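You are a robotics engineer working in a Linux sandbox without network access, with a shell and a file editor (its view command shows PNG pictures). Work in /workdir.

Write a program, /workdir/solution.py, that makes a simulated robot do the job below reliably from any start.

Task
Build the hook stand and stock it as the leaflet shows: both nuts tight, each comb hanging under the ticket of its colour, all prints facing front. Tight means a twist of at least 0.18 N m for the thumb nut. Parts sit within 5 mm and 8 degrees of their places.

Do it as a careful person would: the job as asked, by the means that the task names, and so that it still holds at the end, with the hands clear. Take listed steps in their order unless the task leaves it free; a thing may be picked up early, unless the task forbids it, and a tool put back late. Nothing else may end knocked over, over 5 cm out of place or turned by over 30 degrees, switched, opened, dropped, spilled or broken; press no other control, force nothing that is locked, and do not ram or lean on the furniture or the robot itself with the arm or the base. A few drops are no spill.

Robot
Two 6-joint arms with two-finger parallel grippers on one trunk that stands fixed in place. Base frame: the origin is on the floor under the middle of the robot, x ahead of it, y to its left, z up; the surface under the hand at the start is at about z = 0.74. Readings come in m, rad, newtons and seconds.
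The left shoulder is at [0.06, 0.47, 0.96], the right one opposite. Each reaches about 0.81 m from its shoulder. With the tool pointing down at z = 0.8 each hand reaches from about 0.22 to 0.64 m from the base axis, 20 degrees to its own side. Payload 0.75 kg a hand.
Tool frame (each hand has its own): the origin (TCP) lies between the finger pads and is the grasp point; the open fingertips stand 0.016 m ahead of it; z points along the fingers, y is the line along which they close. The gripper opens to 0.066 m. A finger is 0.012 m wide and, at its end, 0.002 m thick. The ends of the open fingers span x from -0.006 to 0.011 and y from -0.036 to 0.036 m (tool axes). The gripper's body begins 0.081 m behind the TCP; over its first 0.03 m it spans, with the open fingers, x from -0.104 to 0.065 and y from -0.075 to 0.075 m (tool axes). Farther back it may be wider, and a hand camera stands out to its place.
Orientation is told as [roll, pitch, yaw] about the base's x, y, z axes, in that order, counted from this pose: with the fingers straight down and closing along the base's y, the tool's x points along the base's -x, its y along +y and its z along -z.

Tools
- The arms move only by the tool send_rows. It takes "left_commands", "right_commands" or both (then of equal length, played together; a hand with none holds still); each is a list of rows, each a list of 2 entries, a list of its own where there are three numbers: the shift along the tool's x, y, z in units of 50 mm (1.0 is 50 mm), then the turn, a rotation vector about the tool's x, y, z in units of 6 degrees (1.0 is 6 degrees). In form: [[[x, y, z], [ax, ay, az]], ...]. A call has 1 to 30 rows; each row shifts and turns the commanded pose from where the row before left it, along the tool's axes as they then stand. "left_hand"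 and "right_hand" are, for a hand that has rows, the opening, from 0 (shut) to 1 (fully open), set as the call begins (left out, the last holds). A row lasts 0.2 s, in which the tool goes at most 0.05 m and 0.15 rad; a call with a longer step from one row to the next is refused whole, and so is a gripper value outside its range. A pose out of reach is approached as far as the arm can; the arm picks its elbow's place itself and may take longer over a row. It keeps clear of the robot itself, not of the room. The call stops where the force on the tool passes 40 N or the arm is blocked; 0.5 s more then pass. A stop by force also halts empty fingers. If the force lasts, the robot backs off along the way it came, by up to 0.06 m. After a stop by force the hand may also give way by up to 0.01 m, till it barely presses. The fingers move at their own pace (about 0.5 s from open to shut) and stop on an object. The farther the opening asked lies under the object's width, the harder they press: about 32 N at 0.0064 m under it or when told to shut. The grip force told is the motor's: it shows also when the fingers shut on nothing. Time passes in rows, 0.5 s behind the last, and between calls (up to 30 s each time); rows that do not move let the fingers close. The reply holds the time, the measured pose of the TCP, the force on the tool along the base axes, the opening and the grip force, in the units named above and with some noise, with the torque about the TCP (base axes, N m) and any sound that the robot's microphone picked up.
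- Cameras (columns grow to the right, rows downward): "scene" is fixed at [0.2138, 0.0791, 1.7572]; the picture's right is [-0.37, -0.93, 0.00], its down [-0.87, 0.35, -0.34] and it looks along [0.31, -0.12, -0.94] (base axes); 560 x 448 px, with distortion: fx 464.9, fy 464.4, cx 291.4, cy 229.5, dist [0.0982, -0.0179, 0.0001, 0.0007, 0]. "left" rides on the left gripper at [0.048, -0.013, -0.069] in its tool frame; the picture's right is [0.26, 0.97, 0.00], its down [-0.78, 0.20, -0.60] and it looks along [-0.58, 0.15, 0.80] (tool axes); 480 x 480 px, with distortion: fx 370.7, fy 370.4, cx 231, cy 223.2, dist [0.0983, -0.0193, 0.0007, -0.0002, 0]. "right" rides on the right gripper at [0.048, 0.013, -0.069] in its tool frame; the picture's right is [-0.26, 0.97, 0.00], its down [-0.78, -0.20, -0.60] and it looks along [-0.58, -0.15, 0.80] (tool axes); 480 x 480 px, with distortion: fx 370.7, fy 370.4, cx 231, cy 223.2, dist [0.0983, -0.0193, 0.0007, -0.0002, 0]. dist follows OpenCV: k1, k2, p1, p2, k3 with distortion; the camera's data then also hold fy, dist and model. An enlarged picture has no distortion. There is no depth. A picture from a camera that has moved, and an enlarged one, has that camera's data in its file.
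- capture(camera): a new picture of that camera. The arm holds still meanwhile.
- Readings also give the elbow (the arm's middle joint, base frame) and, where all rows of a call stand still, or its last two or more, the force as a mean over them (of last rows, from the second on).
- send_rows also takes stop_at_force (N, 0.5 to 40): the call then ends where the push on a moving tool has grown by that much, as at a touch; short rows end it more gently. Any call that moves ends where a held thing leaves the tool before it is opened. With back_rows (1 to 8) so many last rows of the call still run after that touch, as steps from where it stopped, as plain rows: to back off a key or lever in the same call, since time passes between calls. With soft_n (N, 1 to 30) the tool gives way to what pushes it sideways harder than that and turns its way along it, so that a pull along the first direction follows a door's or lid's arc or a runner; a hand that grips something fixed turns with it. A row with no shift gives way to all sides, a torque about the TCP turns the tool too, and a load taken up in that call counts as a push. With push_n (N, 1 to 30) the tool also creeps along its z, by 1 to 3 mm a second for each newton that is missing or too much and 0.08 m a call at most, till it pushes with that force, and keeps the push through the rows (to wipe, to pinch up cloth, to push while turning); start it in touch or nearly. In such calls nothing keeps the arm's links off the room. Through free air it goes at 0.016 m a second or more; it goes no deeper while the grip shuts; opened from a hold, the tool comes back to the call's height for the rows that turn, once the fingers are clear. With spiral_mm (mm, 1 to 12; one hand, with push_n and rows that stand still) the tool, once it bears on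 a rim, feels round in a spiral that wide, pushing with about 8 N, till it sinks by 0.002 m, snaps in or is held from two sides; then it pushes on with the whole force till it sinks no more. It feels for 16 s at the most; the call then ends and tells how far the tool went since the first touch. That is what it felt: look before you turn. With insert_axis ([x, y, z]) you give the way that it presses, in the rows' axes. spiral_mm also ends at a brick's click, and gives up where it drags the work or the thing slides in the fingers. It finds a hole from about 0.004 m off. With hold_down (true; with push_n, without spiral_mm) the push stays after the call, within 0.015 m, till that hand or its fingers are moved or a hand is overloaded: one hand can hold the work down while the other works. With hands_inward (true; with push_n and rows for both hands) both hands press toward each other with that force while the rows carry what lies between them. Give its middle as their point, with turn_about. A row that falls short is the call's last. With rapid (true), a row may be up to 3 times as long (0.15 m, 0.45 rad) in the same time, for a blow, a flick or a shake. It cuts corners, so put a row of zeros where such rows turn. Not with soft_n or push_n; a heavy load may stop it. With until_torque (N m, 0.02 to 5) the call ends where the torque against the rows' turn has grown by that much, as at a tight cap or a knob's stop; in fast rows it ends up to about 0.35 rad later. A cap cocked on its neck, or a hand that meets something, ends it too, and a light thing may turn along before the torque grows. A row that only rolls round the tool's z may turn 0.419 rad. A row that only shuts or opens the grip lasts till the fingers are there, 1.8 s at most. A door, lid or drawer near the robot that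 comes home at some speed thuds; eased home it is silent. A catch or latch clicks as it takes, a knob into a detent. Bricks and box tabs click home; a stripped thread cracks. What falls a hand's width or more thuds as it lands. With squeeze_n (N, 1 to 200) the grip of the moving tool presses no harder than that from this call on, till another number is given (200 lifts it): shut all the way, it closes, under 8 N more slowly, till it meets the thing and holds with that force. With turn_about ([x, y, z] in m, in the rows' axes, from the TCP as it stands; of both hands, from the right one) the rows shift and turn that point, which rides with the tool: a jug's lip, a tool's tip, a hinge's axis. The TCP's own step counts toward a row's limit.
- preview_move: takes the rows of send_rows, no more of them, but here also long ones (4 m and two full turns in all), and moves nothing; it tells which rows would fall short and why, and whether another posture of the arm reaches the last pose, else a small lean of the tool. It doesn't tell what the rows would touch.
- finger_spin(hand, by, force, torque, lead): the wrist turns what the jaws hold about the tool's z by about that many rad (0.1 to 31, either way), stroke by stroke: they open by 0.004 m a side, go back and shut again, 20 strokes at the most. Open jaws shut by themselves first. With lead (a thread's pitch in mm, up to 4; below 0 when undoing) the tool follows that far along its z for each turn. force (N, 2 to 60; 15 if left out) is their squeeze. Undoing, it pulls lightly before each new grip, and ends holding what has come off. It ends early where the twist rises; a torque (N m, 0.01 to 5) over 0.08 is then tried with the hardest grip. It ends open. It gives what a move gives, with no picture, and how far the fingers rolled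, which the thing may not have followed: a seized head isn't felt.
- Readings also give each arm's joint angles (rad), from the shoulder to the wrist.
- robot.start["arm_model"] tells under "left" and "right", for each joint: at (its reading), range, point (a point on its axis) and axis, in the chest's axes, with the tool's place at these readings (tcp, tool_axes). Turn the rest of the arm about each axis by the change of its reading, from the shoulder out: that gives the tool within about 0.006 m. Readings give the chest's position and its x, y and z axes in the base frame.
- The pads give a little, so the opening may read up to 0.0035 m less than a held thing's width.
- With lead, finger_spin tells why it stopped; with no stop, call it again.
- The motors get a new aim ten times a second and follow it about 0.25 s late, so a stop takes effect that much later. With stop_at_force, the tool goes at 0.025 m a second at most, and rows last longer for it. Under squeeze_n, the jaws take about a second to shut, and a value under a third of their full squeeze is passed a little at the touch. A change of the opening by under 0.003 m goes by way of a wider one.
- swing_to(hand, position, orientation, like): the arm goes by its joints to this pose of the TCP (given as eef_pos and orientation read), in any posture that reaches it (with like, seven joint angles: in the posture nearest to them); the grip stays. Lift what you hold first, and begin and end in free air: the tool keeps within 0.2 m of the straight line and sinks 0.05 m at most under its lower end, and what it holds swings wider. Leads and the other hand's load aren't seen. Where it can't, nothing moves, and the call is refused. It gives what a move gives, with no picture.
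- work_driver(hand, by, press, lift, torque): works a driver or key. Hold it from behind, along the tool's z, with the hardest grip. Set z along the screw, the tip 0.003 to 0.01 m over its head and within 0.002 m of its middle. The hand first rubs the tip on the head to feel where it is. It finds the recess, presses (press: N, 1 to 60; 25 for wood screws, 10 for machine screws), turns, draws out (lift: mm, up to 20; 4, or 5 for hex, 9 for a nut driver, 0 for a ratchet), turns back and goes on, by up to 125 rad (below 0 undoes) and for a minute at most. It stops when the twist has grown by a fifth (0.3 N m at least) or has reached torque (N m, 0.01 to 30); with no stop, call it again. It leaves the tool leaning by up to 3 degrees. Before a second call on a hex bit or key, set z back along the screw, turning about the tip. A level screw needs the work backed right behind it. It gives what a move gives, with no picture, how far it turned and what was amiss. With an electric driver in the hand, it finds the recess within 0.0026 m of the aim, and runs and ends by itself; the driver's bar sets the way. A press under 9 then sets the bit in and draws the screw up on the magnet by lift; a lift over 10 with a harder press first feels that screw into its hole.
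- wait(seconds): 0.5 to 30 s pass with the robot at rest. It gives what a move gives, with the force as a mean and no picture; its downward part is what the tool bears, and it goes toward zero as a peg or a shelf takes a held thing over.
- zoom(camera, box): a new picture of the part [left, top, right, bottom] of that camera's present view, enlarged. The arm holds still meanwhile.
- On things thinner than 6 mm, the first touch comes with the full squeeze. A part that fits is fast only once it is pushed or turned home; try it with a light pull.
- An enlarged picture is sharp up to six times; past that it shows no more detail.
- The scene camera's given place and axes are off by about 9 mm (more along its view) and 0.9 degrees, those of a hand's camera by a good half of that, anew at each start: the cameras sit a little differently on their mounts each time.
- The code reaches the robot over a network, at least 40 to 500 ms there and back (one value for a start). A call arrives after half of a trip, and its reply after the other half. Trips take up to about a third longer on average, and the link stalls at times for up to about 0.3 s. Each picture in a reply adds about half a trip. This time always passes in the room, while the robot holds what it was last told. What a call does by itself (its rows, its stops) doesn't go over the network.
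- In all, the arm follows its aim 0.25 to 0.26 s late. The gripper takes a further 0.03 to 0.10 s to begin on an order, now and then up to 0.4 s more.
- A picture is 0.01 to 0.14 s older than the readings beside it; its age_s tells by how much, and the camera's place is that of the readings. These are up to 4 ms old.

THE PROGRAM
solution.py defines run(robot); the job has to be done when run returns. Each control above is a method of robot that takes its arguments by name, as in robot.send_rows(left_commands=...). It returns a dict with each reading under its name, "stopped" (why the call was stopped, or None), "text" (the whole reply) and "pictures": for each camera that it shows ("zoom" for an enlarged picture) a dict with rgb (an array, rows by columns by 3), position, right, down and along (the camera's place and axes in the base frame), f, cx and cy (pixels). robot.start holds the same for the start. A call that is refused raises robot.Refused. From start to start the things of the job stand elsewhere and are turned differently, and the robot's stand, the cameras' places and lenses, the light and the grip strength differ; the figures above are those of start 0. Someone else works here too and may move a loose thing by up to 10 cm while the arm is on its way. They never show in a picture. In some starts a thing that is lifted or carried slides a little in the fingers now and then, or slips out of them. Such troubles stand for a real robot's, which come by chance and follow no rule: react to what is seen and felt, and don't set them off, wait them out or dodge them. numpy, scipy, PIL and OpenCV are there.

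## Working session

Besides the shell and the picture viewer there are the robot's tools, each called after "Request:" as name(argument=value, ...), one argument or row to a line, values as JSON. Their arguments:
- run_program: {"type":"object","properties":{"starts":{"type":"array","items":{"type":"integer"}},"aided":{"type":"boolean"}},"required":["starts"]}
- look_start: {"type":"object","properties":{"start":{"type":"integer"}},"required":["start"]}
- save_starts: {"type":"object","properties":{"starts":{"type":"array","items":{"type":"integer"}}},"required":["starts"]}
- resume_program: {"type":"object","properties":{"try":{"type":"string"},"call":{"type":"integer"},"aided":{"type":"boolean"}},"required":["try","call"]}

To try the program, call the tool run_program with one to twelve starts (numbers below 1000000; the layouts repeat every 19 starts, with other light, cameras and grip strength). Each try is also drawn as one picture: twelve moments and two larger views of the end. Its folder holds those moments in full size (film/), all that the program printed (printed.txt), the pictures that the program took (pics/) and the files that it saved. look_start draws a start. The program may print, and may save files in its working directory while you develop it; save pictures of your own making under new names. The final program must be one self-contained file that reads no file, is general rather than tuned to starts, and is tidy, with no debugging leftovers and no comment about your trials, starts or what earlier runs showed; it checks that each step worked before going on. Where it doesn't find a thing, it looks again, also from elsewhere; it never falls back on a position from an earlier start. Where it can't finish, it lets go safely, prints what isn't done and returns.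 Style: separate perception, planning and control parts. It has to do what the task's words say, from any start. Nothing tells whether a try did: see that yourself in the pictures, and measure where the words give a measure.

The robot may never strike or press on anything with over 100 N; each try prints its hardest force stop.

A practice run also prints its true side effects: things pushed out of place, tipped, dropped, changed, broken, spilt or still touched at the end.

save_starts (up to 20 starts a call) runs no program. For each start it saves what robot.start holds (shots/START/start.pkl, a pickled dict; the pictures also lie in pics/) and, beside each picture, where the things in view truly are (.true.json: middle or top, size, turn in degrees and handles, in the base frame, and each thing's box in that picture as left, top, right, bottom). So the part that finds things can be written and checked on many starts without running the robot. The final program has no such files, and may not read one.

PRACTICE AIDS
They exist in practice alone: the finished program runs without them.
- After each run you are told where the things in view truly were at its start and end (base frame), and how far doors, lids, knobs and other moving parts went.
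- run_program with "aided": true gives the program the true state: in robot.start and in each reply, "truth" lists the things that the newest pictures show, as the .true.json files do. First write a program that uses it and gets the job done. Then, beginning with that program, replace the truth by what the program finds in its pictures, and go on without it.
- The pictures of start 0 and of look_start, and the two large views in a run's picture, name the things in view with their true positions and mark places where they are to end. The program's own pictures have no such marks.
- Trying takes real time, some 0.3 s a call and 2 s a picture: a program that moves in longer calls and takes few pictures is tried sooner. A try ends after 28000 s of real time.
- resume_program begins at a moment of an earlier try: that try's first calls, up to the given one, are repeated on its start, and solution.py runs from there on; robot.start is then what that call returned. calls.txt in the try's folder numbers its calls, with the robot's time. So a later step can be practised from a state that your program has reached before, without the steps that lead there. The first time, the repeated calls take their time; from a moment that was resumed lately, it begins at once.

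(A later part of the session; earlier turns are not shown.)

```bash
cd /workdir; cat src/h_job.py; cat src/d_eyes.py
```

```text
# ======================================================================================
# The job
# ======================================================================================

class Job:
    """Goes through the leaflet's steps. After a mishap it frees the hands, looks round and carries on from there."""
    MOST_STEPS, MOST_MISHAPS_IN_A_ROW = 110, 9

    def __init__(self, robot):
        self.world, self.arms = World(), [Arm(robot, side) for side in ("left", "right")]
        self.eyes = Eyes(robot, self.world, self.arms)
        self.planner = Planner(self.world, self.arms, self.eyes)
        self.hands = Hands(self.world, self.arms, self.eyes, self.planner)
        self.mishaps = Trouble, robot.Refused
        self.move, self.doubted, self.in_a_row = None, set(), 0
        self.surveyed, self.uncalibrated, self.inspected = False, list(self.arms), False

    def survey(self):
        world, eyes = self.world, self.eyes
        for arm in self.arms:
            arm.follow([self.planner.parking(arm)], width=arm.FULL_WIDTH)
        views = eyes.find_kit()
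        eyes.check_holders(views)
        for part in world.parts:
            if not part.parent and eyes.locate(views, part) < eyes.SURE:
                self.doubted.add(part)
        self.surveyed = True

    def calibrate(self, arm):
        looks = []
        for T in self.planner.inspections(arm):
            self.hands.travel(arm, T, arm.FULL_WIDTH)
            looks.append((self.eyes.capture(arm), arm.joints))
        seen = self.eyes.calibrate(arm, looks)
        self.hands.park(arm)
        if not seen:
            raise Trouble(f"the {arm.side} hand's camera does not see the kit")
        self.uncalibrated.remove(arm)

    def look_round(self):
        """Checks the base, the loose parts and the doubted ones with the hands away, and looks for what is lost."""
        world, eyes = self.world, self.eyes
        self.hands.park()
        views = eyes.overview()
        unseen = [part for part in world.known()
                  if (part in self.doubted or not part.place.depth) and eyes.absent(views, part)]
        if caught := [part for part in unseen if part.place.depth]:
            unseen = [part for part in unseen if part not in caught] + self.review(caught)
        for part in unseen:
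            world.lose(part)
        for part in world.parts:
            if not part.parent and eyes.locate(views, part) < eyes.SURE:
                self.look_closer(part)
                views = eyes.overview()
        self.doubted = set()

    def review(self, parts):
        """Looks with all cameras at how parts sit in their places; gives those that are not seen there."""
        eyes, lookers, views = self.eyes, [], []
        points = [apply(part.world, part.shape.middle) for part in parts]
        for arm in self.arms:
            if (T := self.planner.vantage(arm, parts)) is not None:
                self.hands.travel(arm, T, arm.FULL_WIDTH)
                lookers.append(arm)
        for arm in lookers:
            views += [eyes.capture(arm)] + eyes.zooms(arm, points, 0.2)
        views += eyes.zooms(None, points, 0.2)
        seen = eyes.measure(views, parts[::-1]).seen
        unseen = [part for part in parts if seen[part] < eyes.SEEN and not eyes.sight(views, part)]
        for part in parts:
            part.seated = part.place.holds(part, 1.25 if part.seated else 1.0)
        self.hands.park()
        return unseen

    def look_closer(self, part):
        """Looks for a part with the hands' cameras: first where it may have been glimpsed, then all over."""
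        world, eyes = self.world, self.eyes
        glimpse = part.parent and part.place.turned(part.local)
        for arm, point in self.planner.rounds(glimpse and apply(part.world, part.shape.middle)):
            T = self.planner.overlook(arm, point)
            if T is not None:
                self.hands.travel(arm, T, arm.FULL_WIDTH)
                view = eyes.capture(arm)
                world.lose(part)
                eyes.measure([view])
                if eyes.search([view], part) > eyes.SURE:
                    break
                world.lose(part)
        if glimpse and not part.parent:
            world.put(part, glimpse)
        self.hands.park()

    def move_base(self):
        world, planner, eyes = self.world, self.planner, self.eyes
        move = planner.clearing(planner.base_way())
        if move:
            return self.carry(move)
        moves, way = planner.slide(planner.base_way())
        self.move = moves[0]
        self.hands.slide(moves, way)
        views = eyes.zooms(None, [world.base.world[:3, 3]], 0.45) + [eyes.capture(move.arm) for move in moves]
        if eyes.measure(views, [world.base], 3.0).seen[world.base] < eyes.SEEN:
            raise Missing(world.base)

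    def carry(self, move):
        self.move = move
        self.hands.carry(move)
        self.inspected = False

    def open_places(self):
        """The leaflet's places that are not yet properly filled, in order, each with the parts that may fill it."""
        world = self.world
        for kind in world.STEPS[1:]:
            places = world.targets(kind)[::-1 if kind in ("upright", "ticket") else 1]
            homes = [place and world.home(place, kind) for place in places]
            for i, place in enumerate(places):
                if not homes[i]:
                    sitting = [place and world.sitting(place, kind) for place in places]
                    taken = sitting if kind == "nut" else homes[:i]
                    parts = [part for part in world.of_kind(kind) if part not in taken]
                    parts = [sitting[i]] if sitting[i] else parts
                    yield kind, place, {part: 1.5 * (part in homes) for part in parts
                                        if part.parent and place and part.colour == place.colour}

    def fill(self, kind, place, parts):
        moves = [move._replace(cost=move.cost + extra) for part, extra in parts.items()
                 if (move := self.planner.route(part, place))]
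        if not moves:
            self.doubted.update(parts)
            raise Trouble(f"no {kind} can be brought to its place")
        self.carry(min(moves, key=lambda move: move.cost))

    def inspect(self):
        """Looks the finished stand over; what no longer sits well has to be done again."""
        self.hands.park()
        self.doubted = set(self.review([part for part in self.world.parts if part.kind in self.world.STEPS[4:]]))
        self.inspected = True

    def advance(self):
        """Does the next thing that is to be done; tells whether there was one."""
        world, planner = self.world, self.planner
        self.hands.disengage(self.move)
        if not self.surveyed:
            self.survey()
        elif self.uncalibrated:
            self.calibrate(self.uncalibrated[0])
        elif self.move and self.move.arm.held:
            self.move = planner.unloading(self.move, self.in_a_row < 2)
            self.hands.deliver(self.move)
        elif self.doubted:
            self.look_round()
        elif not world.base.parent:
            raise Missing(world.base)
        elif not world.load(world.base) and not self.hands.near(world.base.world, planner.base_goal()):
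            self.move_base()
            self.in_a_row = 0
        elif opening := next(self.open_places(), None):
            self.fill(*opening)
            self.in_a_row = 0
        elif not self.inspected:
            self.inspect()
        else:
            return False
        return True

    def note(self, mishap):
        print(f"Mishap: {mishap}.")
        self.in_a_row += 1
        if not isinstance(mishap, Moved):
            self.doubted.update([self.world.base, getattr(mishap, "part", self.world.base)])
            if self.move:
                self.doubted.update(link for link in [self.move.part, *self.move.place.parent.chain()]
                                    if link in self.world.parts)
                self.planner.failed.append(self.move)

    def work(self):
        for _ in range(self.MOST_STEPS):
            try:
                if not self.advance():
                    return
            except self.mishaps as mishap:
                self.note(mishap)
                if self.in_a_row > self.MOST_MISHAPS_IN_A_ROW:
                    return

    def leave(self):
        """Puts down what is still held, takes the hands away and tells what is not done."""
        steps = [lambda: self.hands.disengage(self.move)]
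        if self.move and self.move.arm.held:
            steps.append(lambda: self.move.arm.held and self.hands.deliver(self.planner.unloading(self.move, False)))
        for step in steps + [lambda arm=arm: self.hands.park(arm) for arm in self.arms]:
            try:
                step()
            except self.mishaps as mishap:
                print(f"Mishap: {mishap}.")
        missing = [kind for kind, _, _ in self.open_places()]
        print("Not in place: " + ", ".join(missing) + "." if missing else "The stand is built and stocked.")


def run(robot):
    job = Job(robot)
    try:
        job.work()
    finally:
        job.leave()


# ======================================================================================
# Perception: keeping the world up to date with the robot's cameras
# ======================================================================================

class Eyes:
    """Takes pictures and measures from them where the kit, its parts and the hands are."""
    SEEN, SURE, CERTAIN, FIELD = 0.4, 0.55, 0.7, 0.13

    def __init__(self, robot, world, arms):
        self.robot, self.world, self.arms = robot, world, arms
        pictures = robot.start["pictures"]
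        self.scene_camera = Frame("scene camera", camera_pose(pictures["scene"]))
        self.lenses = {arm: View(pictures[arm.side], arm.camera) for arm in arms}
        self.lenses[None] = View(pictures["scene"], self.scene_camera)

    def scenery(self):
        return self.world.things() + [frame for arm in self.arms for frame in arm.body]

    def take(self, arm, reply):
        picture = next(iter(reply["pictures"].values()))
        if arm:
            arm.read_picture(picture)
        return View(picture, self.lenses[arm].camera)

    def capture(self, arm=None):
        """A whole picture of a hand's camera, or of the scene camera."""
        return self.take(arm, self.robot.capture(camera=arm.side if arm else "scene"))

    def box(self, arm, point, field):
        """The part of a camera's picture that shows a field of this width round a point."""
        lens = self.lenses[arm]
        depth = max(apply(inv(lens.camera.world), point)[2], 0.02)
        half = np.clip(field / depth * lens.focal[0] / lens.size[1], 1 / 6, 1) * lens.size / 2
        middle = np.clip(lens.project(point), half, lens.size - half)
        return np.concatenate([middle - half, middle + half])

    def zooms(self, arm, points, field):
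        """Enlarged pictures that together show those of the points which the camera can see."""
        views = []
        for point in points:
            if self.lenses[arm].shows(point) and not any(view.shows(point, 60) for view in views):
                box = np.round(self.box(arm, point, field)).astype(int).tolist()
                views.append(self.take(arm, self.robot.zoom(camera=arm.side if arm else "scene", box=box)))
        return views

    def foreseen(self, arm, points):
        """Views, without pictures, like those that enlarging these points would give."""
        lens, views = self.lenses[arm], []
        for point in points:
            if lens.shows(point) and not any(view.shows(point, 60) for view in views):
                box, view = self.box(arm, point, self.FIELD), copy.copy(lens)
                times = lens.size[0] / (box[2] - box[0])
                view.focal, view.centre = lens.focal * times, (lens.centre - box[:2]) * times
                view.field = lens.flats(box.reshape(2, 2))
                views.append(view)
        return views

    def doubt_of(self, part, scale=1.0):
        """How far a part may be from where it was last known: in the fingers, in a place, or lying loose."""
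        spin = np.array([0, 0, 15 * (part.kind == "nut")])
        if part.place is None:
            turn = spin + (1.2, 2.0 * scale, 1.2)
            return doubt(np.multiply((1.5, 0.5, 1.5), scale), turn, inv(part.local) @ pose(PINCH))
        if part.place.depth:
            sway = np.array([0.8, 0.8, 0]) * (part.kind == "bar")
            return doubt((sway + 0.7) * scale, spin + 1.5 * scale, pose(part.tips.mean(0)))
        level = inv(part.world) @ pose(apply(part.world, part.shape.balance))
        shift = 2.5 * scale
        turn = spin[2] or shift * MM / part.shape.radius / DEG
        if tilt_of(part.world) < 3 * DEG:
            return doubt((shift, shift, 0.2), (0.1, 0.1, turn), level)
        return doubt((shift, shift, 2.5), (5, 5, 1.5 * turn), level)

    def measure(self, views, focus=(), scale=1.0):
        """Fits the hands that took these views and the parts in focus to all that stands firm."""
        world = self.world
        arms = [arm for arm in self.arms if any(view.camera is arm.camera for view in views)]
        firm = [part for part in world.known() if part.place and (part.place.depth or part is world.base)]
        firm = [part for part in firm if any(Fit.in_sight(view, part) for view in views)]
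        loose = [part for part in focus if part not in firm or scale > 1]
        free = {part: self.doubt_of(part, 0.4 if part is world.base else 1.0) for part in firm}
        free.update({arm.hand: arm.calibration.uncertainty(arm.joints) for arm in arms})
        free.update({part: self.doubt_of(part, scale) for part in loose})
        if not free:
            raise Trouble("nothing known is in sight")
        order = [world.base] * (world.base in firm and world.base not in loose) + [arm.hand for arm in arms]
        order += [part for part in focus[::-1] if part in free and part not in order]
        before = {frame: frame.local for frame in free}
        fit = fit_in_turn(views, world.mats + list(dict.fromkeys(firm + loose)), self.scenery(), free, order)
        fit.seen = {part: fit.support(part) for part in {*focus, *firm}}
        for arm in arms:
            self.learn(arm, fit, [view for view in views if view.camera is arm.camera])
        for part in fit.seen:
            if not (part in focus or part is world.base) or not self.convinces(part, fit.seen[part]):
                part.local = before[part]
            world.settle(part)
        return fit

    def convinces(self, part, support):
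        """A part that is felt between the fingers need not be seen as well as others."""
        return support >= (self.SEEN if part.place else 0.25)

    def learn(self, arm, fit, views):
        support = max(fit.support(view=view) for view in views)
        if support > 0.3:
            sure = fit.spread(arm.hand, self.world.table, np.zeros(3)) < Calibration.NOISE * 1.5
            arm.calibration.learn(arm.joints, arm.hand.world, support > 0.45 and sure.all())
        arm.place_frames()

    def sight(self, views, part, others=()):
        """Measures a part, more widely if it does not quite fit where it should be; tells whether it was seen."""
        start = part.local
        support = self.measure(views, [part, *others]).seen[part]
        if support < self.SURE:
            near, part.local = part.local, start
            wide = self.measure(views, [part], 3.5).seen[part]
            if wide < support + 0.06:
                part.local = near
            else:
                support = wide
        return self.convinces(part, support)

    def calibrate(self, arm, looks):
        """Finds the camera's place on the hand from the open fingers, then the arm's errors from each look."""
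        views = [view for view, _ in looks]
        fit = Fit(views, arm.fingers, arm.fingers, {arm.camera: doubt(3.3, 0.4)}).solve()
        now, supports = arm.joints, []
        for view, arm.joints in looks:
            arm.place_frames()
            supports.append(self.measure([view]).support(view=view))
        arm.joints = now
        arm.place_frames()
        return fit.support() > 0.3 and np.median(supports) > 0.45

    def find_kit(self):
        """Finds the two grey mats on the wooden table, and sets the scene camera right by them."""
        view, world, cell = self.capture(), self.world, 5 * MM
        ground = np.stack(np.meshgrid(np.arange(0, 1.1, cell), np.arange(-0.9, 0.9, cell), TABLE_HEIGHT), -1)[:, :, 0]
        colours = view.sample(view.project(ground))
        warmth = tones(colours).imag + 0.35 * np.log(colours.mean(-1) + 12)
        around = np.stack(np.meshgrid(np.arange(-0.17, 0.27, cell), np.arange(-0.5, 0.5, cell)), -1)
        best = []
        for yaw in range(-12, 13, 3):
            x, y = np.moveaxis(around @ about_z(yaw * DEG)[:2, :2] / MM, -1, 0)
            outside = np.min([np.max([MAT_X[0] - x, x - MAT_X[1], low - y, y - high], 0) for low, high in MATS_Y], 0)
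            pattern = (outside > 0) * (outside < 30) * 2.0 - (outside <= 0)
            scores = cv2.matchTemplate(np.float32(warmth), np.float32(pattern), cv2.TM_CCOEFF)
            _, score, _, (column, row) = cv2.minMaxLoc(scores)
            best.append((score, pose(ground[row, column] - [*around[0, 0], 0], about_z(yaw * DEG))))
        world.table.local = max(best, key=lambda entry: entry[0])[1]
        for kind in KINDS:
            for part, place in zip(world.of_kind(kind), world.holders(kind)):
                world.put(part, place)
        subjects = world.things()[1:]
        free = {world.table: doubt((8, 8, 0.01), (0.01, 0.01, 1.5)), self.scene_camera: doubt((6, 6, 9), 0.7)}
        if Fit([view], subjects, self.scenery(), free).solve().support() < self.SEEN:
            raise Trouble("the kit's mats were not found")
        views = self.overview()
        Fit(views, subjects, self.scenery(), {self.scene_camera: doubt(4, 0.3)}).solve()
        return views

    def overview(self):
        """Enlarged pictures of the whole work place."""
        spots = apply(self.world.table.world, np.array([(40, 330, 20), (40, -10, 0), (30, -340, 20)]) * MM)
        return [view for spot in spots for view in self.zooms(None, [spot], 0.52)]

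    def colour_shares(self, views, part, colours):
        """For each colour, how many pixels of the part's place show it, and how many pixels that place has."""
        pixels = []
        for view in views:
            rows, columns = np.nonzero(cv2.erode(silhouette(view, [(part.shape, part.world)]), np.ones((3, 3))))
            spots = np.column_stack([columns, rows])[::1 + len(rows) // 300]
            if len(spots):
                (own, paint), (scene, _) = (Caster(view.camera.world, things).cast(view.flats(spots))
                                            for things in ([part], self.scenery()))
                spots = spots[(own < 8) & (own < scene + MM) & (likeness(paint, part.shape.colour) > 0)]
                pixels.append(view.image[spots[:, 1], spots[:, 0]] * colour_gain(view, self.scenery()))
        pixels = np.vstack([np.zeros((0, 3)), *pixels])
        return np.array([(likeness(pixels, colour) > 0).sum() for colour in colours]), len(pixels)

    def check_holders(self, views):
        """Sorts out which colour stands in which holder, and which holders are empty."""
        world = self.world
        for kind in ("comb", "ticket"):
            parts = world.of_kind(kind)
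            places = [part.place for part in parts]
            counts = [self.colour_shares(views, part, COLOURS.values()) for part in parts]
            shares = np.array([count / (total + 10) for count, total in counts])
            order = max(itertools.permutations(range(len(parts))), key=lambda row: shares[row, range(len(row))].sum())
            for part, index in zip(parts, order):
                world.put(part, places[index])
        for part in world.known():
            if self.absent(views, part):
                world.lose(part)

    def absent(self, views, part):
        """Whether these views should show a part at its place and do not."""
        fit = Fit(views, [part], self.scenery(), {part: self.doubt_of(part)}).solve()
        absent = fit.count() > 10 and fit.support() < self.SEEN
        if absent or part.place.depth:
            fit.restore(fit.priors)
        return absent

    def search(self, views, part):
        """Looks for a part wherever it may sit or lie in these views; tells how well the best find fits them."""
        world, found = self.world, [(0.0, None, None)]
        world.lose(part)
        maps = [self.evidence(view, part) for view in views]

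        def candidates():
            yield [place.rest or place for place in world.vacancies(part.kind)]
            for lies in [part.lies[:1]] if part is world.base else [part.lies[:1], part.lies[1:]]:
                yield [world.spot(T) for view, evidence in zip(views, maps)
                       for T in sightings(view, evidence, part.shape, lies, world.ground)]

        for places in candidates():
            for place in places:
                world.put(part, place)
                if all((earlier.misfit(part) > np.array([5 * MM, 9 * DEG])).any() for _, earlier, _ in found[1:]):
                    found.append((self.likelihood(views, part), place, part.world))
            world.lose(part)
            if part.kind != "hook" and max(entry[0] for entry in found) > self.CERTAIN:
                break
        score, place, T = max(found, key=lambda entry: entry[0])
        if score:
            world.put(part, place if place.depth else world.spot(T), T)
        return score

    def likelihood(self, views, part):
        """Fits a part to the views near its place; tells from 0 to 1 how well its edges and its colour show there."""
        fit = Fit(views, [part], self.scenery(), {part: self.doubt_of(part, 2.0)}).solve()
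        if fit.support() < self.SEEN:
            return 0.0
        (count,), total = self.colour_shares(views, part, [part.shape.colour])
        return fit.support() * min(1, fit.count() / 30) * min(1, 0.5 + count / total) if count > 0.2 * total else 0.0

    def locate(self, views, part):
        """Searches these views of the scene camera; for a small part, enlargements of what could be that part."""
        if part.shape.radius < 0.1:
            self.world.lose(part)
            found = [[view.on_level(blob, TABLE_HEIGHT + 10 * MM)
                      for blob in blobs(view, self.evidence(view, part), part.shape)] for view in views]
            spots = [spot for group in itertools.zip_longest(*found) for spot in group if spot is not None]
            views = self.zooms(None, spots[:5], max(3.5 * part.shape.radius, self.FIELD))
        return self.search(views, part)

    def evidence(self, view, part):
        """Where the picture has the part's colour on the table without a known thing to account for it."""
        world = self.world
        evidence = likeness(view.image * colour_gain(view, self.scenery()), part.shape.colour)
        known = [thing for thing in self.scenery() if thing is not world.table and thing not in world.mats]
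        alike = [thing for thing in known if likeness(thing.shape.colour, part.shape.colour) > 0]
        hidden = silhouette(view, [(thing.shape, thing.world) for thing in known]) > 0
        evidence[hidden] = np.maximum(evidence[hidden], -0.15)
        evidence[cv2.dilate(silhouette(view, [(thing.shape, thing.world) for thing in alike]), np.ones((5, 5))) > 0] = -0.3
        pixels = np.stack(np.meshgrid(*map(np.arange, view.size)), -1)
        x, y, _ = np.moveaxis(apply(inv(world.table.world), view.on_level(pixels, TABLE_HEIGHT + 10 * MM)) / MM, -1, 0)
        evidence[(x < TABLE_FRONT - 10) | (x > 265) | (y < TABLE_END - 5) | (y > 530)] = -0.3
        return np.float32(evidence)
```

```bash
cd /workdir; sed -n 1,270p src/e_plan.py
```

```text
# ======================================================================================
# Planning: grasps, routes for the parts, paths for the arms, places to watch from
# ======================================================================================

STANDOFF, LOOK_WIDTH = 45 * MM, 56 * MM

Grasps = namedtuple("Grasps", "poses widths costs")
# A part goes from where it is to a place: the hand's pose on the part, and how wide the jaws open at either end.
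Move = namedtuple("Move", "cost part arm grasp width place openings")


def back(distance):
    return pose((0, 0, -distance))


class Blocks:
    """Shapes at their places as six-sided blocks, each with the room that it wants round it."""

    def __init__(self, items):
        self.corners = np.concatenate([apply(T, shape.hulls) for shape, T, _ in items])
        self.normals = np.concatenate([shape.hull_normals @ T[:3, :3].T for shape, T, _ in items])
        self.room = np.concatenate([np.full(len(shape.hulls), room * MM) for shape, _, room in items])
        self.low, self.high = self.corners.min(1), self.corners.max(1)

    @classmethod
    def of(cls, frames):
        return cls([(frame.shape, frame.world, 0) for frame in frames])

    def clearance(self, other, far=12 * MM):
        """The least gap to other blocks beyond the room wanted, or far if it is more than that."""
        room = self.room[:, None] + other.room
        rough = np.maximum(self.low[:, None] - other.high, other.low - self.high[:, None]).max(2)
        i, j = np.nonzero(rough - room < far)
        if not len(i):
            return far
        own, their = self.normals[i], other.normals[j]
        skew = unit(cross(own[:, :3, None], their[:, None, :3]).reshape(-1, 9, 3) + 1e-9)
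        axes = np.concatenate([own, their, skew], 1).transpose(0, 2, 1)
        own, their = self.corners[i] @ axes, other.corners[j] @ axes
        gaps = np.maximum(own.min(1) - their.max(1), their.min(1) - own.max(1)).max(1)
        return min(far, (np.maximum(gaps, rough[i, j]) - room[i, j]).min())


class Planner:
    """Chooses how things are to be done; it moves nothing."""
    RELAY_COST, CONTENT = 2.5, 4.5

    def __init__(self, world, arms, eyes):
        self.world, self.arms, self.eyes = world, arms, eyes
        self.grasp_sets, self.reserved, self.failed = {}, [], []

    def other(self, arm):
        return self.arms[1 - self.arms.index(arm)]

    def obstacles(self, *without, also=()):
        world = self.world
        things = [thing for thing in world.things() if set(without).isdisjoint(thing.chain())]
        held = [arm.held for arm in self.arms if arm.hand not in also]
        return Blocks.of([thing for thing in things if thing not in held] + world.bounds + list(also))

    @staticmethod
    def gripper(arm, T, width, room=(6.0, 1.5)):
        fingers = [(finger.shape, T @ pose((0, sign * width / 2, 0)), room[1])
                   for finger, sign in zip(arm.fingers, (1, -1))]
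        return [(arm.hand.shape, T, room[0])] + fingers

    def body(self, arm, T, width, room=(6.0, 1.5)):
        limbs = arm.links.chain(arm.calibration.true_joints(T))
        root = arm.calibration.mounts()[0]
        return self.gripper(arm, T, width, room) + [(limb.shape, root @ P, 15) for limb, P in zip(arm.limbs, limbs)]

    def grasps(self, part):
        """All poses of a hand on a part in which it touches the part with the fingertips alone."""
        if part.kind not in self.grasp_sets:
            found, blocks = [], Blocks([(part.shape, np.eye(4), 0)])
            pinch = PINCH * (UP if part.kind == "nut" else 1)
            for site, flip, angle in itertools.product(KINDS[part.kind].sites, (1, -1), range(0, 360, 10)):
                across, along = site.axis * flip, rot(site.axis * angle * DEG) @ unit(site.axis * site.axis[2] - UP)
                rotation = np.column_stack([np.cross(across, along), across, along])
                T, width = pose(np.multiply(site.point, MM) - rotation @ pinch, rotation), site.width * MM
                trials = [(0, width + 2 * MM)] + [(d * MM, width + 10 * MM) for d in (0, 15, 30)]
                if all(Blocks(self.gripper(self.arms[0], T @ back(d), w, (5.0, 0.3))).clearance(blocks, MM) > 0
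                       for d, w in trials):
                    found.append((T, width, site.cost))
            self.grasp_sets[part.kind] = Grasps(*map(np.array, zip(*found)))
        return self.grasp_sets[part.kind]

    def misgivings(self, arm, part):
        """For each grasp, its own cost and what the failures of grasps like it add."""
        grasps = self.grasps(part)
        costs = grasps.costs.copy()
        for move in self.failed:
            if move.part is part and move.arm is arm:
                costs += 1.2 * (np.abs(grasps.poses - move.grasp).max((1, 2)) < 0.2)
        return costs

    def efforts(self, arm, part, place, grasps=None):
        """For each grasp, how awkward it is to hold the part at a place; infinite where the arm cannot."""
        grasps, seat = self.grasps(part).poses if grasps is None else grasps, place.pose()
        hands = seat @ grasps
        strain = arm.strain(np.stack([hands, hands @ back(STANDOFF), place.pose(place.length) @ grasps])).max(0)
        tilt = np.arccos(np.clip(-hands[:, 2, 2], -1, 1))
        lever = apply(seat, part.shape.balance) - hands[:, :3, 3] - hands[:, :3, :3] @ PINCH
        torque = np.abs((cross(lever, UP) * hands[:, :3, 1]).sum(1)) * KINDS[part.kind].weight / (30 * MM)
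        allowed = (strain < 1) & (tilt < 1.6)
        if part.kind == "nut" and place.depth:
            allowed &= (grasps[:, 2, 2] < -0.99) & (arm.calibration.true_joints(hands)[:, 5] < 0)
        return np.where(allowed, 2.5 * strain ** 2 + 0.4 * tilt ** 2 + torque, np.inf)

    def room(self, arm, part, place, grasp, width, obstacles, picking):
        """What the nearness of other things costs at one end of a move, and the best opening there."""
        hand = place.pose() @ grasp
        marks = np.union1d(place.marks[1:], [place.length / 2])
        least = min(Blocks(self.body(arm, place.pose(s) @ grasp, width)).clearance(obstacles) for s in marks)
        if picking:
            looking = Blocks(self.body(arm, hand @ back(STANDOFF), max(LOOK_WIDTH, width + 10 * MM), (10.0, 5.0)))
            least = min(least, looking.clearance(obstacles))
        options = [(np.inf, 0.0)]
        for extra, cost in ((18 * MM, 0.0), (10 * MM, 0.25)) if least > 0 else ():
            opening = min(width + extra, arm.FULL_WIDTH)
            gap = min(least, *(Blocks(self.body(arm, hand @ back(d * MM), opening)).clearance(obstacles)
                               for d in (0, 12, 28, 45)))
            if gap > 0:
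                options.append((cost + 1.5 * (1 - gap / (12 * MM)) ** 2, opening))
        return min(options)

    def choices(self, part, source, target):
        """Arms, grasps and turns that can take a part from one place to another, the easiest first."""
        found = []
        for arm in self.arms:
            first = self.efforts(arm, part, source) + self.misgivings(arm, part)
            for turn in part.turns if np.isfinite(first).any() else ():
                place = target.turned(target.seat @ turn)
                costs = first + self.efforts(arm, part, place)
                found += [(costs[index], arm, index, place) for index in np.nonzero(np.isfinite(costs))[0]]
        return sorted(found, key=lambda choice: choice[0])

    def move(self, part, source, target, obstacles):
        """The best move between two places, or None."""
        grasps, best, picks = self.grasps(part), None, {}
        for cost, arm, index, place in self.choices(part, source, target)[:150]:
            if best and cost > best.cost - 0.3:
                break
            grasp, width = grasps.poses[index], grasps.widths[index]
            if (arm, index) not in picks:
                picks[arm, index] = self.room(arm, part, source, grasp, width, obstacles, True)
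            pick_cost, pick_opening = picks[arm, index]
            if cost + pick_cost < (best.cost if best else np.inf):
                place_cost, place_opening = self.room(arm, part, place, grasp, width, obstacles, False)
                if cost + pick_cost + place_cost < (best.cost if best else np.inf):
                    best = Move(cost + pick_cost + place_cost, part, arm, grasp, width, place,
                                (pick_opening, place_opening))
        return best

    def source(self, part, obstacles):
        """The place that a part must be taken from, or None if it carries something or something lies over it."""
        source = part.place.turned(part.local)
        lifts = np.arange(source.depth + 8 * MM, source.length, 6 * MM)
        free = all(Blocks([(part.shape, source.pose(s), 0)]).clearance(obstacles, MM) > -MM for s in lifts)
        return source if free and not self.world.load(part) else None

    def route(self, part, target):
        """The first move on the best way of a part to a place, by way of another place if need be; or None."""
        obstacles = self.obstacles(part)
        source = self.source(part, obstacles)
        best = source and self.move(part, source, target, obstacles)
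        if source and not (best and best.cost < self.CONTENT):
            detour = self.detour(part, source, self.relays(part, target, obstacles), target, obstacles, obstacles)
            if detour and not (best and best.cost < detour.cost):
                return detour
        return best

    def relays(self, part, target, obstacles):
        """The places, other than its target, in which a part can wait."""
        places = [place for place in self.world.vacancies(part.kind) if part.kind != "nut"
                  and gap_between(place.pose(), target.pose())[0] > 0.01
                  and (place.parent is not self.world.table or part.kind == "hook")]
        return places + (self.spots(part, obstacles) if part.kind not in FLAT else [])

    def unloading(self, move, again):
        """Where a part that is still held after a mishap goes: to its place again, to wait, or just down."""
        part, arm = move.part, move.arm
        obstacles, grasp = self.obstacles(part), inv(part.local)
        holders = [place for place in self.world.vacancies(part.kind) if place.parent is self.world.table]
        for places in ([move.place] * again, self.relays(part, move.place, obstacles), holders, self.spots(part, obstacles)):
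            places = [place.turned(place.seat @ turn) for place in places for turn in part.turns]
            efforts = np.array([self.efforts(arm, part, place, grasp[None])[0] for place in places])
            for k in np.argsort(efforts)[:min(30, np.isfinite(efforts).sum())]:
                cost, opening = self.room(arm, part, places[k], grasp, move.width, obstacles, False)
                if cost < np.inf:
                    return move._replace(grasp=grasp, place=places[k], openings=(opening, opening))
        raise Trouble(f"there is no place to put the {part.name} down")

    def detour(self, part, source, relays, target, obstacles, later):
        """The move to the best of these places from which the part can go on to the target."""
        extra = self.grasps(part).costs
        ends = [{arm: np.min([self.efforts(arm, part, end.turned(end.seat @ turn)) for turn in turns], 0) + extra
                 for arm in self.arms} for end, turns in ((source, part.turns[:1]), (target, part.turns))]
        ranked, best = [], None
        for relay in relays:
            there = {arm: np.min([self.efforts(arm, part, relay.turned(relay.seat @ turn)) for turn in part.turns], 0)
                     for arm in self.arms}
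            cost = sum(min((end[arm] + there[arm]).min() for arm in self.arms) for end in ends)
            if not relay.depth and cost < np.inf:
                above = Blocks([(SHAPES["head room"], pose(relay.pose()[:3, 3]), 0)])
                cost += KINDS[part.kind].weight + 0.9 * any(above.clearance(near, MM) < 0 for near in (obstacles, later))
            ranked.append((cost + self.RELAY_COST, relay))
        for cost, relay in sorted(ranked, key=lambda entry: entry[0])[:25]:
            if cost == np.inf or (best and cost > best.cost - 1.0):
                break
            first = self.move(part, source, relay, obstacles)
            second = first and self.move(part, first.place, target, later)
            if second and not (best and best.cost < first.cost + second.cost + self.RELAY_COST):
                best = first._replace(cost=first.cost + second.cost + self.RELAY_COST)
        return best

    def spots(self, part, obstacles):
        """Free places on the table and the mats where a part can be set down."""
        world, found = self.world, []
        lies = [T for T in part.lies if tilt_of(T) < (0.01 if part.kind != "hook" else 1.6)]
        lies = lies if part.kind not in FLAT else [np.eye(4)]
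        yaws, step = {"bar": ((0, 90), 35), "hook": (range(0, 360, 60), 95)}.get(part.kind, ((0,), 45))
        across = [*range(-5, 470, step), *range(-5 - step, -440, -step), -458, 470]
        along = [*range(-136, 130, step), *(-125, -114) * (part.kind == "nut")]
        for x, y, yaw, lie in itertools.product(along, across, yaws, lies):
            T = world.table.world @ at(x, y, 0, yaw) @ lie
            corners = apply(T, part.shape.bounds)
            middle = corners.mean(0)
            corners += unit(corners - middle) * 10 * MM
            grounds = [world.ground(corner) for corner in corners]
            kit = apply(inv(world.table.world), corners) / MM
            if np.ptp(grounds) < MM and kit[:, 0].min() > TABLE_FRONT and kit[:, 1].min() > TABLE_END:
                T = shifted(T, UP * (grounds[0] - TABLE_HEIGHT))
                blocks = Blocks([(part.shape, shifted(T, UP * 21 * MM), 14)])
                if all(blocks.clearance(others, MM) > 0 for others in [obstacles, *self.reserved]):
                    found.append(world.spot(T))
        return found

    def stow(self, part, stand, onward, gone=()):
        """The move to a spot that is not reserved, or None. When its turn comes, the part can be taken up there;
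        with onward, it can go straight to its place on this stand."""
        world, obstacles = self.world, self.obstacles(part, *gone)
        built = [done for done in stand.parts if world.STEPS.index(done.kind) < world.STEPS.index(part.kind)]
        source, later = self.source(part, obstacles), self.obstacles(part, world.base, *gone, also=built)
        spots = self.spots(part, obstacles) if source else []
        if onward and spots:
            further_left = sum(other.world[1, 3] > part.world[1, 3] for other in world.of_kind(part.kind))
            return self.detour(part, source, spots, stand.targets(part.kind)[further_left], obstacles, later)
        spots.sort(key=lambda spot: min([choice[0] for choice in self.choices(part, source, spot)], default=np.inf))
        trips = [(there.cost + again.cost, there) for spot in spots[:40]
                 if (there := self.move(part, source, spot, obstacles))
                 and (again := self.move(part, there.place, there.place, later))]
        return min(trips, key=lambda trip: trip[0], default=(0, None))[1]

    def clearing(self, way):
        """The next move that puts a loose part out of the base's way, if any; the long bar has first choice of a spot."""
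        world = self.world
        swept, stand = Blocks([(world.base.shape, T, 10) for T in way]), world.finished(way[-1])
        loose = [part for part in world.known() if part is not world.base and not part.place.depth]
        bars, small = ([part for part in loose if (part.kind == "bar") == long] for long in (True, False))

        def in_the_way(part):
            return any(Blocks.of([part]).clearance(zone, MM) <= 0 for zone in self.reserved)

        self.reserved = [swept]
        foreseen = [self.stow(bar, stand, True, small) or self.stow(bar, stand, False, small)
                    for bar in filter(in_the_way, bars)]
        kept, stuck = [Blocks([(move.part.shape, move.place.pose(), 20)]) for move in foreseen if move], []
```

```bash
cd /workdir; sed -n 270,520p src/e_plan.py
```

```text
        kept, stuck = [Blocks([(move.part.shape, move.place.pose(), 20)]) for move in foreseen if move], []
        for onward, part in itertools.product((True, False), small + bars):
            self.reserved = [swept] + kept * (part in small)
            if in_the_way(part):
                if move := self.stow(part, stand, onward):
                    return move
                stuck.append(part)
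        self.reserved = [swept]
        for part in filter(in_the_way, stuck):
            raise Trouble(f"the {part.name} cannot be put out of the base's way")
        self.reserved = []
        return None

    def base_goal(self):
        """Where the stand faces the robot with all its places in reach of the hands."""
        x, y, _ = apply(inv(self.world.table.world), [0.38, 0.0, TABLE_HEIGHT]) / MM
        return self.world.table.world @ at(max(x, TABLE_FRONT + 80), np.clip(y, MATS_Y[1][1] + 186, MATS_Y[0][0] - 186))

    def base_way(self):
        """Poses that lead the base to its goal. A wide turn is made midway between the mats.

        Half a turn goes the way round in which the arm that has farther to reach ends up with the nearer end.
        """
        start, goal = self.world.base.world, self.base_goal()
        yaw, turn = yaw_of(start), wrap(yaw_of(goal) - yaw_of(start))
        stops = [(*start[:2, 3], yaw), (*goal[:2, 3], yaw + turn)]
        if abs(turn) > 25 * DEG:
            x, y, _ = apply(self.world.table.world, np.array([8, (MATS_Y[0][0] + MATS_Y[1][1]) / 2, 0]) * MM)
            if abs(turn) > 160 * DEG and turn * y < 0:
                turn -= np.sign(turn) * 2 * np.pi
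            stops[1:] = [(x, y, yaw), (x, y, yaw + turn), (*goal[:2, 3], yaw + turn)]
        way = stops[:1]
        for first, last in zip(stops, stops[1:]):
            change = np.subtract(last, first)
            count = round((np.linalg.norm(change[:2]) + 0.17 * abs(change[2])) / 0.015)
            way += [first + change * (k + 1) / count for k in range(count)]
        return np.array([pose((x, y, TABLE_HEIGHT), about_z(yaw)) for x, y, yaw in way])

    def coverage(self, arm, way):
        """For each grasp on the base, its cost and how many poses of a way the arm can follow with it."""
        base = self.world.base
        hands = way[:, None] @ self.grasps(base).poses
        strain = np.maximum(arm.strain(hands), arm.strain(hands @ back(STANDOFF)))
        jumps = np.abs(np.diff(arm.calibration.true_joints(hands), axis=0, prepend=np.nan)).max(2) > 0.6
        costs = 0.5 * self.efforts(arm, base, base.place.turned(base.local)) + self.grasps(base).costs
        return costs, np.cumprod((strain < 0.95) & ~jumps, 0).sum(0)

    def tow(self, arm, index, way, obstacles):
        """A hand's part in sliding the base, and the hand's blocks for as long as it has room on the way."""
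        base, bodies = self.world.base, []
        grasp, width = self.grasps(base).poses[index], self.grasps(base).widths[index]
        cost, opening = self.room(arm, base, base.place.turned(base.local), grasp, width, obstacles, True)
        for T in way if cost < np.inf else ():
            body = Blocks([item for d in (0, STANDOFF) for item in self.body(arm, T @ grasp @ back(d), opening, (10, 3))])
            if body.clearance(obstacles, MM) < 0:
                break
            bodies.append(body)
        return Move(cost, base, arm, grasp, width, base.place, (opening, opening)), bodies

    def slide(self, way):
        """The grips that take the heavy base farthest along a way, and the poses that they cover.

        The last grasp of each arm stands for none: one hand alone only draws the base nearer, by its middle.
        """
        obstacles, points = self.obstacles(self.world.base), self.grasps(self.world.base).poses[:, :2, 3]
        (left, left_counts), (right, right_counts) = (self.coverage(arm, way) for arm in self.arms)
        costs = np.full((len(points) + 1,) * 2, np.inf)
        costs[:-1, :-1] = (left[:, None] + right + 1.0 / (np.linalg.norm(points[:, None] - points, axis=2) + 0.01)
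                           + np.linalg.norm(points[:, None] + points, axis=2) / 0.12)
        costs[:-1, -1], costs[-1, :-1] = (cost + 16 + np.abs(points[:, 1]) / 0.02 for cost in (left, right))
        counts, tows = np.minimum.outer(np.append(left_counts, 5), np.append(right_counts, 5)), {}
        for _ in range(400):
            scores = np.where(counts >= min(3, len(way)), costs - 0.4 * counts, np.inf)
            pair = np.unravel_index(scores.argmin(), scores.shape)
            if scores[pair] == np.inf:
                break
            team, count = [(arm, k) for arm, k in zip(self.arms, pair) if k < len(points)], counts[pair]
            for arm, k in set(team) - set(tows):
                line = counts[k] if arm is self.arms[0] else counts[:, k]
                tows[arm, k] = self.tow(arm, k, way[:line.max()], obstacles)
                np.minimum(line, len(tows[arm, k][1]), out=line)
            if counts[pair] == count and len(team) == 2:
                apart = [a.clearance(b, MM) > 0 for a, b in zip(*(tows[member][1] for member in team))]
                counts[pair] = np.cumprod(apart).sum()
            if counts[pair] == count:
                return [tows[member][0] for member in team], way[:count]
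        raise Trouble("there is no way to slide the base")

    def posture(self, arm, joints, width):
        """An arm on its way, with what it holds."""
        upper, fore, T = arm.calibration.chain(joints)
        items = self.gripper(arm, T, width, (6.0, 3.0)) + [(limb.shape, P, 15) for limb, P in zip(arm.limbs, (upper, fore))]
        return Blocks(items + ([(arm.held.shape, T @ arm.held.local, 4)] if arm.held else []))

    def path(self, arm, goal, width, margin):
        """Postures that lead to the goal by straight legs, which away from the ends keep a margin; or None."""
        obstacles, ends = self.obstacles(also=self.other(arm).body), [arm.joints, goal]
        tight = [min(self.posture(arm, end, width).clearance(obstacles) - MM, 0) for end in ends]
        if tight[1] < -5 * MM:
            return None
        nodes = ends + [via for end in ends for via in self.vias(arm, end)] + [self.parking(arm)]
        marks = [apply(arm.calibration.tool(end), PINCH) for end in ends]

        def free(a, b):
            shift, turn = gap_between(arm.links.tool(a), arm.links.tool(b))
            count = int((shift + 0.17 * turn + 0.1 * np.abs(b - a).max()) / (12 * MM)) + 2
            for share in sorted(np.linspace(0, 1, count), key=lambda share: (share * 7 + 0.5) % 1):
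                joints = a + (b - a) * share
                tip = apply(arm.calibration.tool(joints), PINCH)
                need = min(margin, *(least + 0.3 * max(np.linalg.norm(tip - mark) - 15 * MM, 0)
                                      for least, mark in zip(tight, marks)))
                if self.posture(arm, joints, width).clearance(obstacles, margin + MM) < need:
                    return False
            return True

        def length(a, b):
            return 0.3 + np.abs((b - a) * [2, 2, 1.5, 0.7, 0.7, 0.7]).max()

        done, queue = set(), [(0.0, 0.0, [0])]
        while queue:
            _, cost, trail = heapq.heappop(queue)
            if trail[-1] in done or (len(trail) > 1 and not free(nodes[trail[-2]], nodes[trail[-1]])):
                continue
            if trail[-1] == 1:
                return [nodes[k] for k in trail[1:]]
            done.add(trail[-1])
            for k in set(range(len(nodes))) - done:
                total = cost + length(nodes[trail[-1]], nodes[k])
                heapq.heappush(queue, (total + (k != 1) * length(nodes[k], goal), total, trail + [k]))
        return None

    @staticmethod
    def vias(arm, joints):
        """Postures above and behind a posture, with the hand turned the same way."""
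        T = arm.calibration.tool(joints)
        inward = unit((arm.links.shoulder - T[:3, 3] + T[:3, 2] * arm.links.hand) * [1, 1, 0])
        shifts = [UP * up + inward * pull for up, pull in ((0.04, 0.005), (0.09, 0.02), (0.15, 0.05), (0.24, 0.12))]
        shifts += [-T[:3, 2] * 0.06, [-0.06, 0, 0.02], inward * 0.12 + UP * 0.06]
        vias = [arm.calibration.joints_for(shifted(T, shift)) for shift in shifts]
        return [via for via in vias if arm.links.strain(via) < 1.3 and np.abs(via - joints).max() < 1.3]

    def parking(self, arm):
        """A folded posture in which the arm hides least of the table from the scene camera."""
        spots = np.array(list(itertools.product(np.arange(0.25, 0.7, 0.04), np.arange(-0.56, 0.57, 0.04), [0.76])))
        camera, options = self.eyes.scene_camera.world, []
        seen = apply(inv(camera), spots)
        for waist in (-0.3, 0.1, 0.5, 0.9, 1.3, 1.7):
            joints = np.array([arm.sign * waist, -0.6, 1.95, 0.0, 1.6, 0.0])
            body = [Frame("", T, None, frame.shape) for frame, T in zip(arm.body, arm.links.chain(joints))]
            hidden = (Caster(camera, body).cast(seen[:, :2] / seen[:, 2:])[0] < 8).sum()
            options.append((hidden + 3 * waist, joints))
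        return min(options, key=lambda option: option[0])[1]

    def viewpoints(self, arm, point, distances, heights):
        """Poses of a hand whose camera looks at a point: the easiest one for each place of the camera."""
        found = []
        for distance, height, bearing in itertools.product(distances, heights, range(0, 360, 20)):
            along = about_z(bearing * DEG) @ about_y(height * DEG) @ X
            right = unit(np.cross(along, UP))
            camera = pose(point - along * distance, np.column_stack([right, np.cross(along, right), along]))
            hands = np.array([camera @ at(yaw=roll) for roll in range(0, 360, 30)]) @ inv(arm.camera.local)
            strain = arm.strain(hands) + 0.1 * np.abs(arm.calibration.true_joints(hands) - arm.joints).max(1)
            found += [[hands[k] for k in np.argsort(strain)[:4] if strain[k] < 0.9]]
        return [hands for hands in found if hands]

    def inspections(self, arm):
        """Poses, well clear of all things, from which a hand's camera sees its own side of the kit in different ways."""
        obstacles, chosen = self.obstacles(also=self.other(arm).body), []
        for x, y in ((0, 290), (110, 280), (60, 120), (0, 210)):
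            point = apply(self.world.table.world, np.array([x, arm.sign * y, 20]) * MM)
            hands = [T for group in self.viewpoints(arm, point, (0.27,), (45, 65)) for T in group
                     if Blocks(self.body(arm, T, arm.FULL_WIDTH, (45.0, 45.0))).clearance(obstacles, MM) > 0]
            if hands:
                postures = arm.calibration.true_joints(np.array(hands))
                known = arm.calibration.true_joints(np.array([arm.hand.world, *chosen]))
                novelty = np.linalg.norm(postures[:, None] - known, axis=2).min(1)
                chosen.append(hands[np.argmin(np.abs(novelty - 1.3) + arm.links.strain(postures))])
        return chosen

    def rounds(self, first):
        """Arms and points of the table to look at in a search, beginning with this point if there is one."""
        points = apply(self.world.table.world, np.array(list(itertools.product((-80, 130), range(-400, 500, 200), [0]))) * MM)
        points = points[np.argsort(points[:, 1], kind="stable")]
        for point in ([] if first is None else [first]) + list(points):
            for arm in self.arms:
                if arm.sign * point[1] > -0.1:
                    yield arm, point

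    def outlooks(self, arm, point, heights):
        """Poses, well clear of all things, from which a hand's camera looks at a point."""
        obstacles = self.obstacles(also=self.other(arm).body)
        for hands in self.viewpoints(arm, point, (0.28,), heights):
            yield from itertools.islice((T for T in hands if Blocks(
                self.body(arm, T, arm.FULL_WIDTH, (35.0, 35.0))).clearance(obstacles, MM) > 0), 1)

    def overlook(self, arm, point):
        """An easy pose from which a hand's camera looks down at a point as steeply as it can; or None."""
        for height in (75, 55, 38):
            if hands := list(self.outlooks(arm, point, (height,))):
                return min(hands, key=arm.strain)
        return None

    def vantage(self, arm, parts):
        """The pose from which a hand's camera shows these parts best; or None."""
        middle = np.mean([apply(part.world, part.shape.middle) for part in parts], 0)
        scenery = [thing for thing in self.eyes.scenery() if thing not in arm.body]
        fit = Fit([self.eyes.lenses[arm]], parts, scenery, {arm.hand: doubt(1, 1)})
        options, now = [(0.0, None)], arm.hand.local
        for T in list(self.outlooks(arm, middle, (20, 40, 65))):
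            arm.hand.local = T
            fit.sample()
            options.append((sum(fit.count(part) ** 0.5 for part in parts), T))
        arm.hand.local = now
        return max(options, key=lambda option: option[0])[1]

    def lookout(self, watcher, part, place, avoid=None):
        """Where the free hand best sees a held part at the mouth of a place; None if it may stay where it is."""
        worker, eyes = self.other(watcher), self.eyes
        hands = [place.pose(s) @ inv(part.local) for s in (0, place.length)]
        hands += [hands[0] @ back(STANDOFF)]
        busy = Blocks([item for T in hands for item in self.body(worker, T, 0.04, (12.0, 12.0))])
        obstacles, tips = self.obstacles(also=worker.body), apply(place.pose(place.depth), part.tips)
        carriers = place.parent.chain()[:-1]
        free = {part: eyes.doubt_of(part), worker.hand: doubt(2, 0.3), watcher.hand: doubt(2, 0.3)}
        free.update({carrier: eyes.doubt_of(carrier) for carrier in carriers[:1]})
        subjects = [part, *(carriers or self.world.mats)]
        scenery = [thing for thing in eyes.scenery() if thing not in watcher.body]
        fit = Fit([eyes.lenses[worker], *eyes.foreseen(None, tips)], subjects, scenery, free, limit=80)
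        known, now = fit.normal + 0.3 * fit.foresee(), watcher.hand.local

        def blur(T):
            watcher.hand.local = T
            fit.views = eyes.foreseen(watcher, tips)
            fit.normal = known + fit.foresee()
            watcher.hand.local = now
            return np.mean([np.linalg.norm(fit.spread(part, place.parent, tip)[:3] * [1, 1, 0.5]) for tip in part.tips])

        def clear(T):
            blocks = Blocks(self.body(watcher, T, watcher.FULL_WIDTH, (22.0, 22.0)))
            return blocks.clearance(obstacles, MM) > 0 and blocks.clearance(busy, MM) > 0

        options = [(0.8 * blur(now), None)] if clear(now) and avoid is None else []
        for hands in self.viewpoints(watcher, tips.mean(0), (0.2, 0.3), (12, 30, 50)):
            T = next(filter(clear, hands), None)
            if T is not None and (avoid is None or gap_between(T, avoid)[0] > 0.06):
                options.append((blur(T), T))
        if not options:
            raise Trouble(f"there is no place from which to watch the {part.name}")
        return min(options, key=lambda option: option[0])[1]
```

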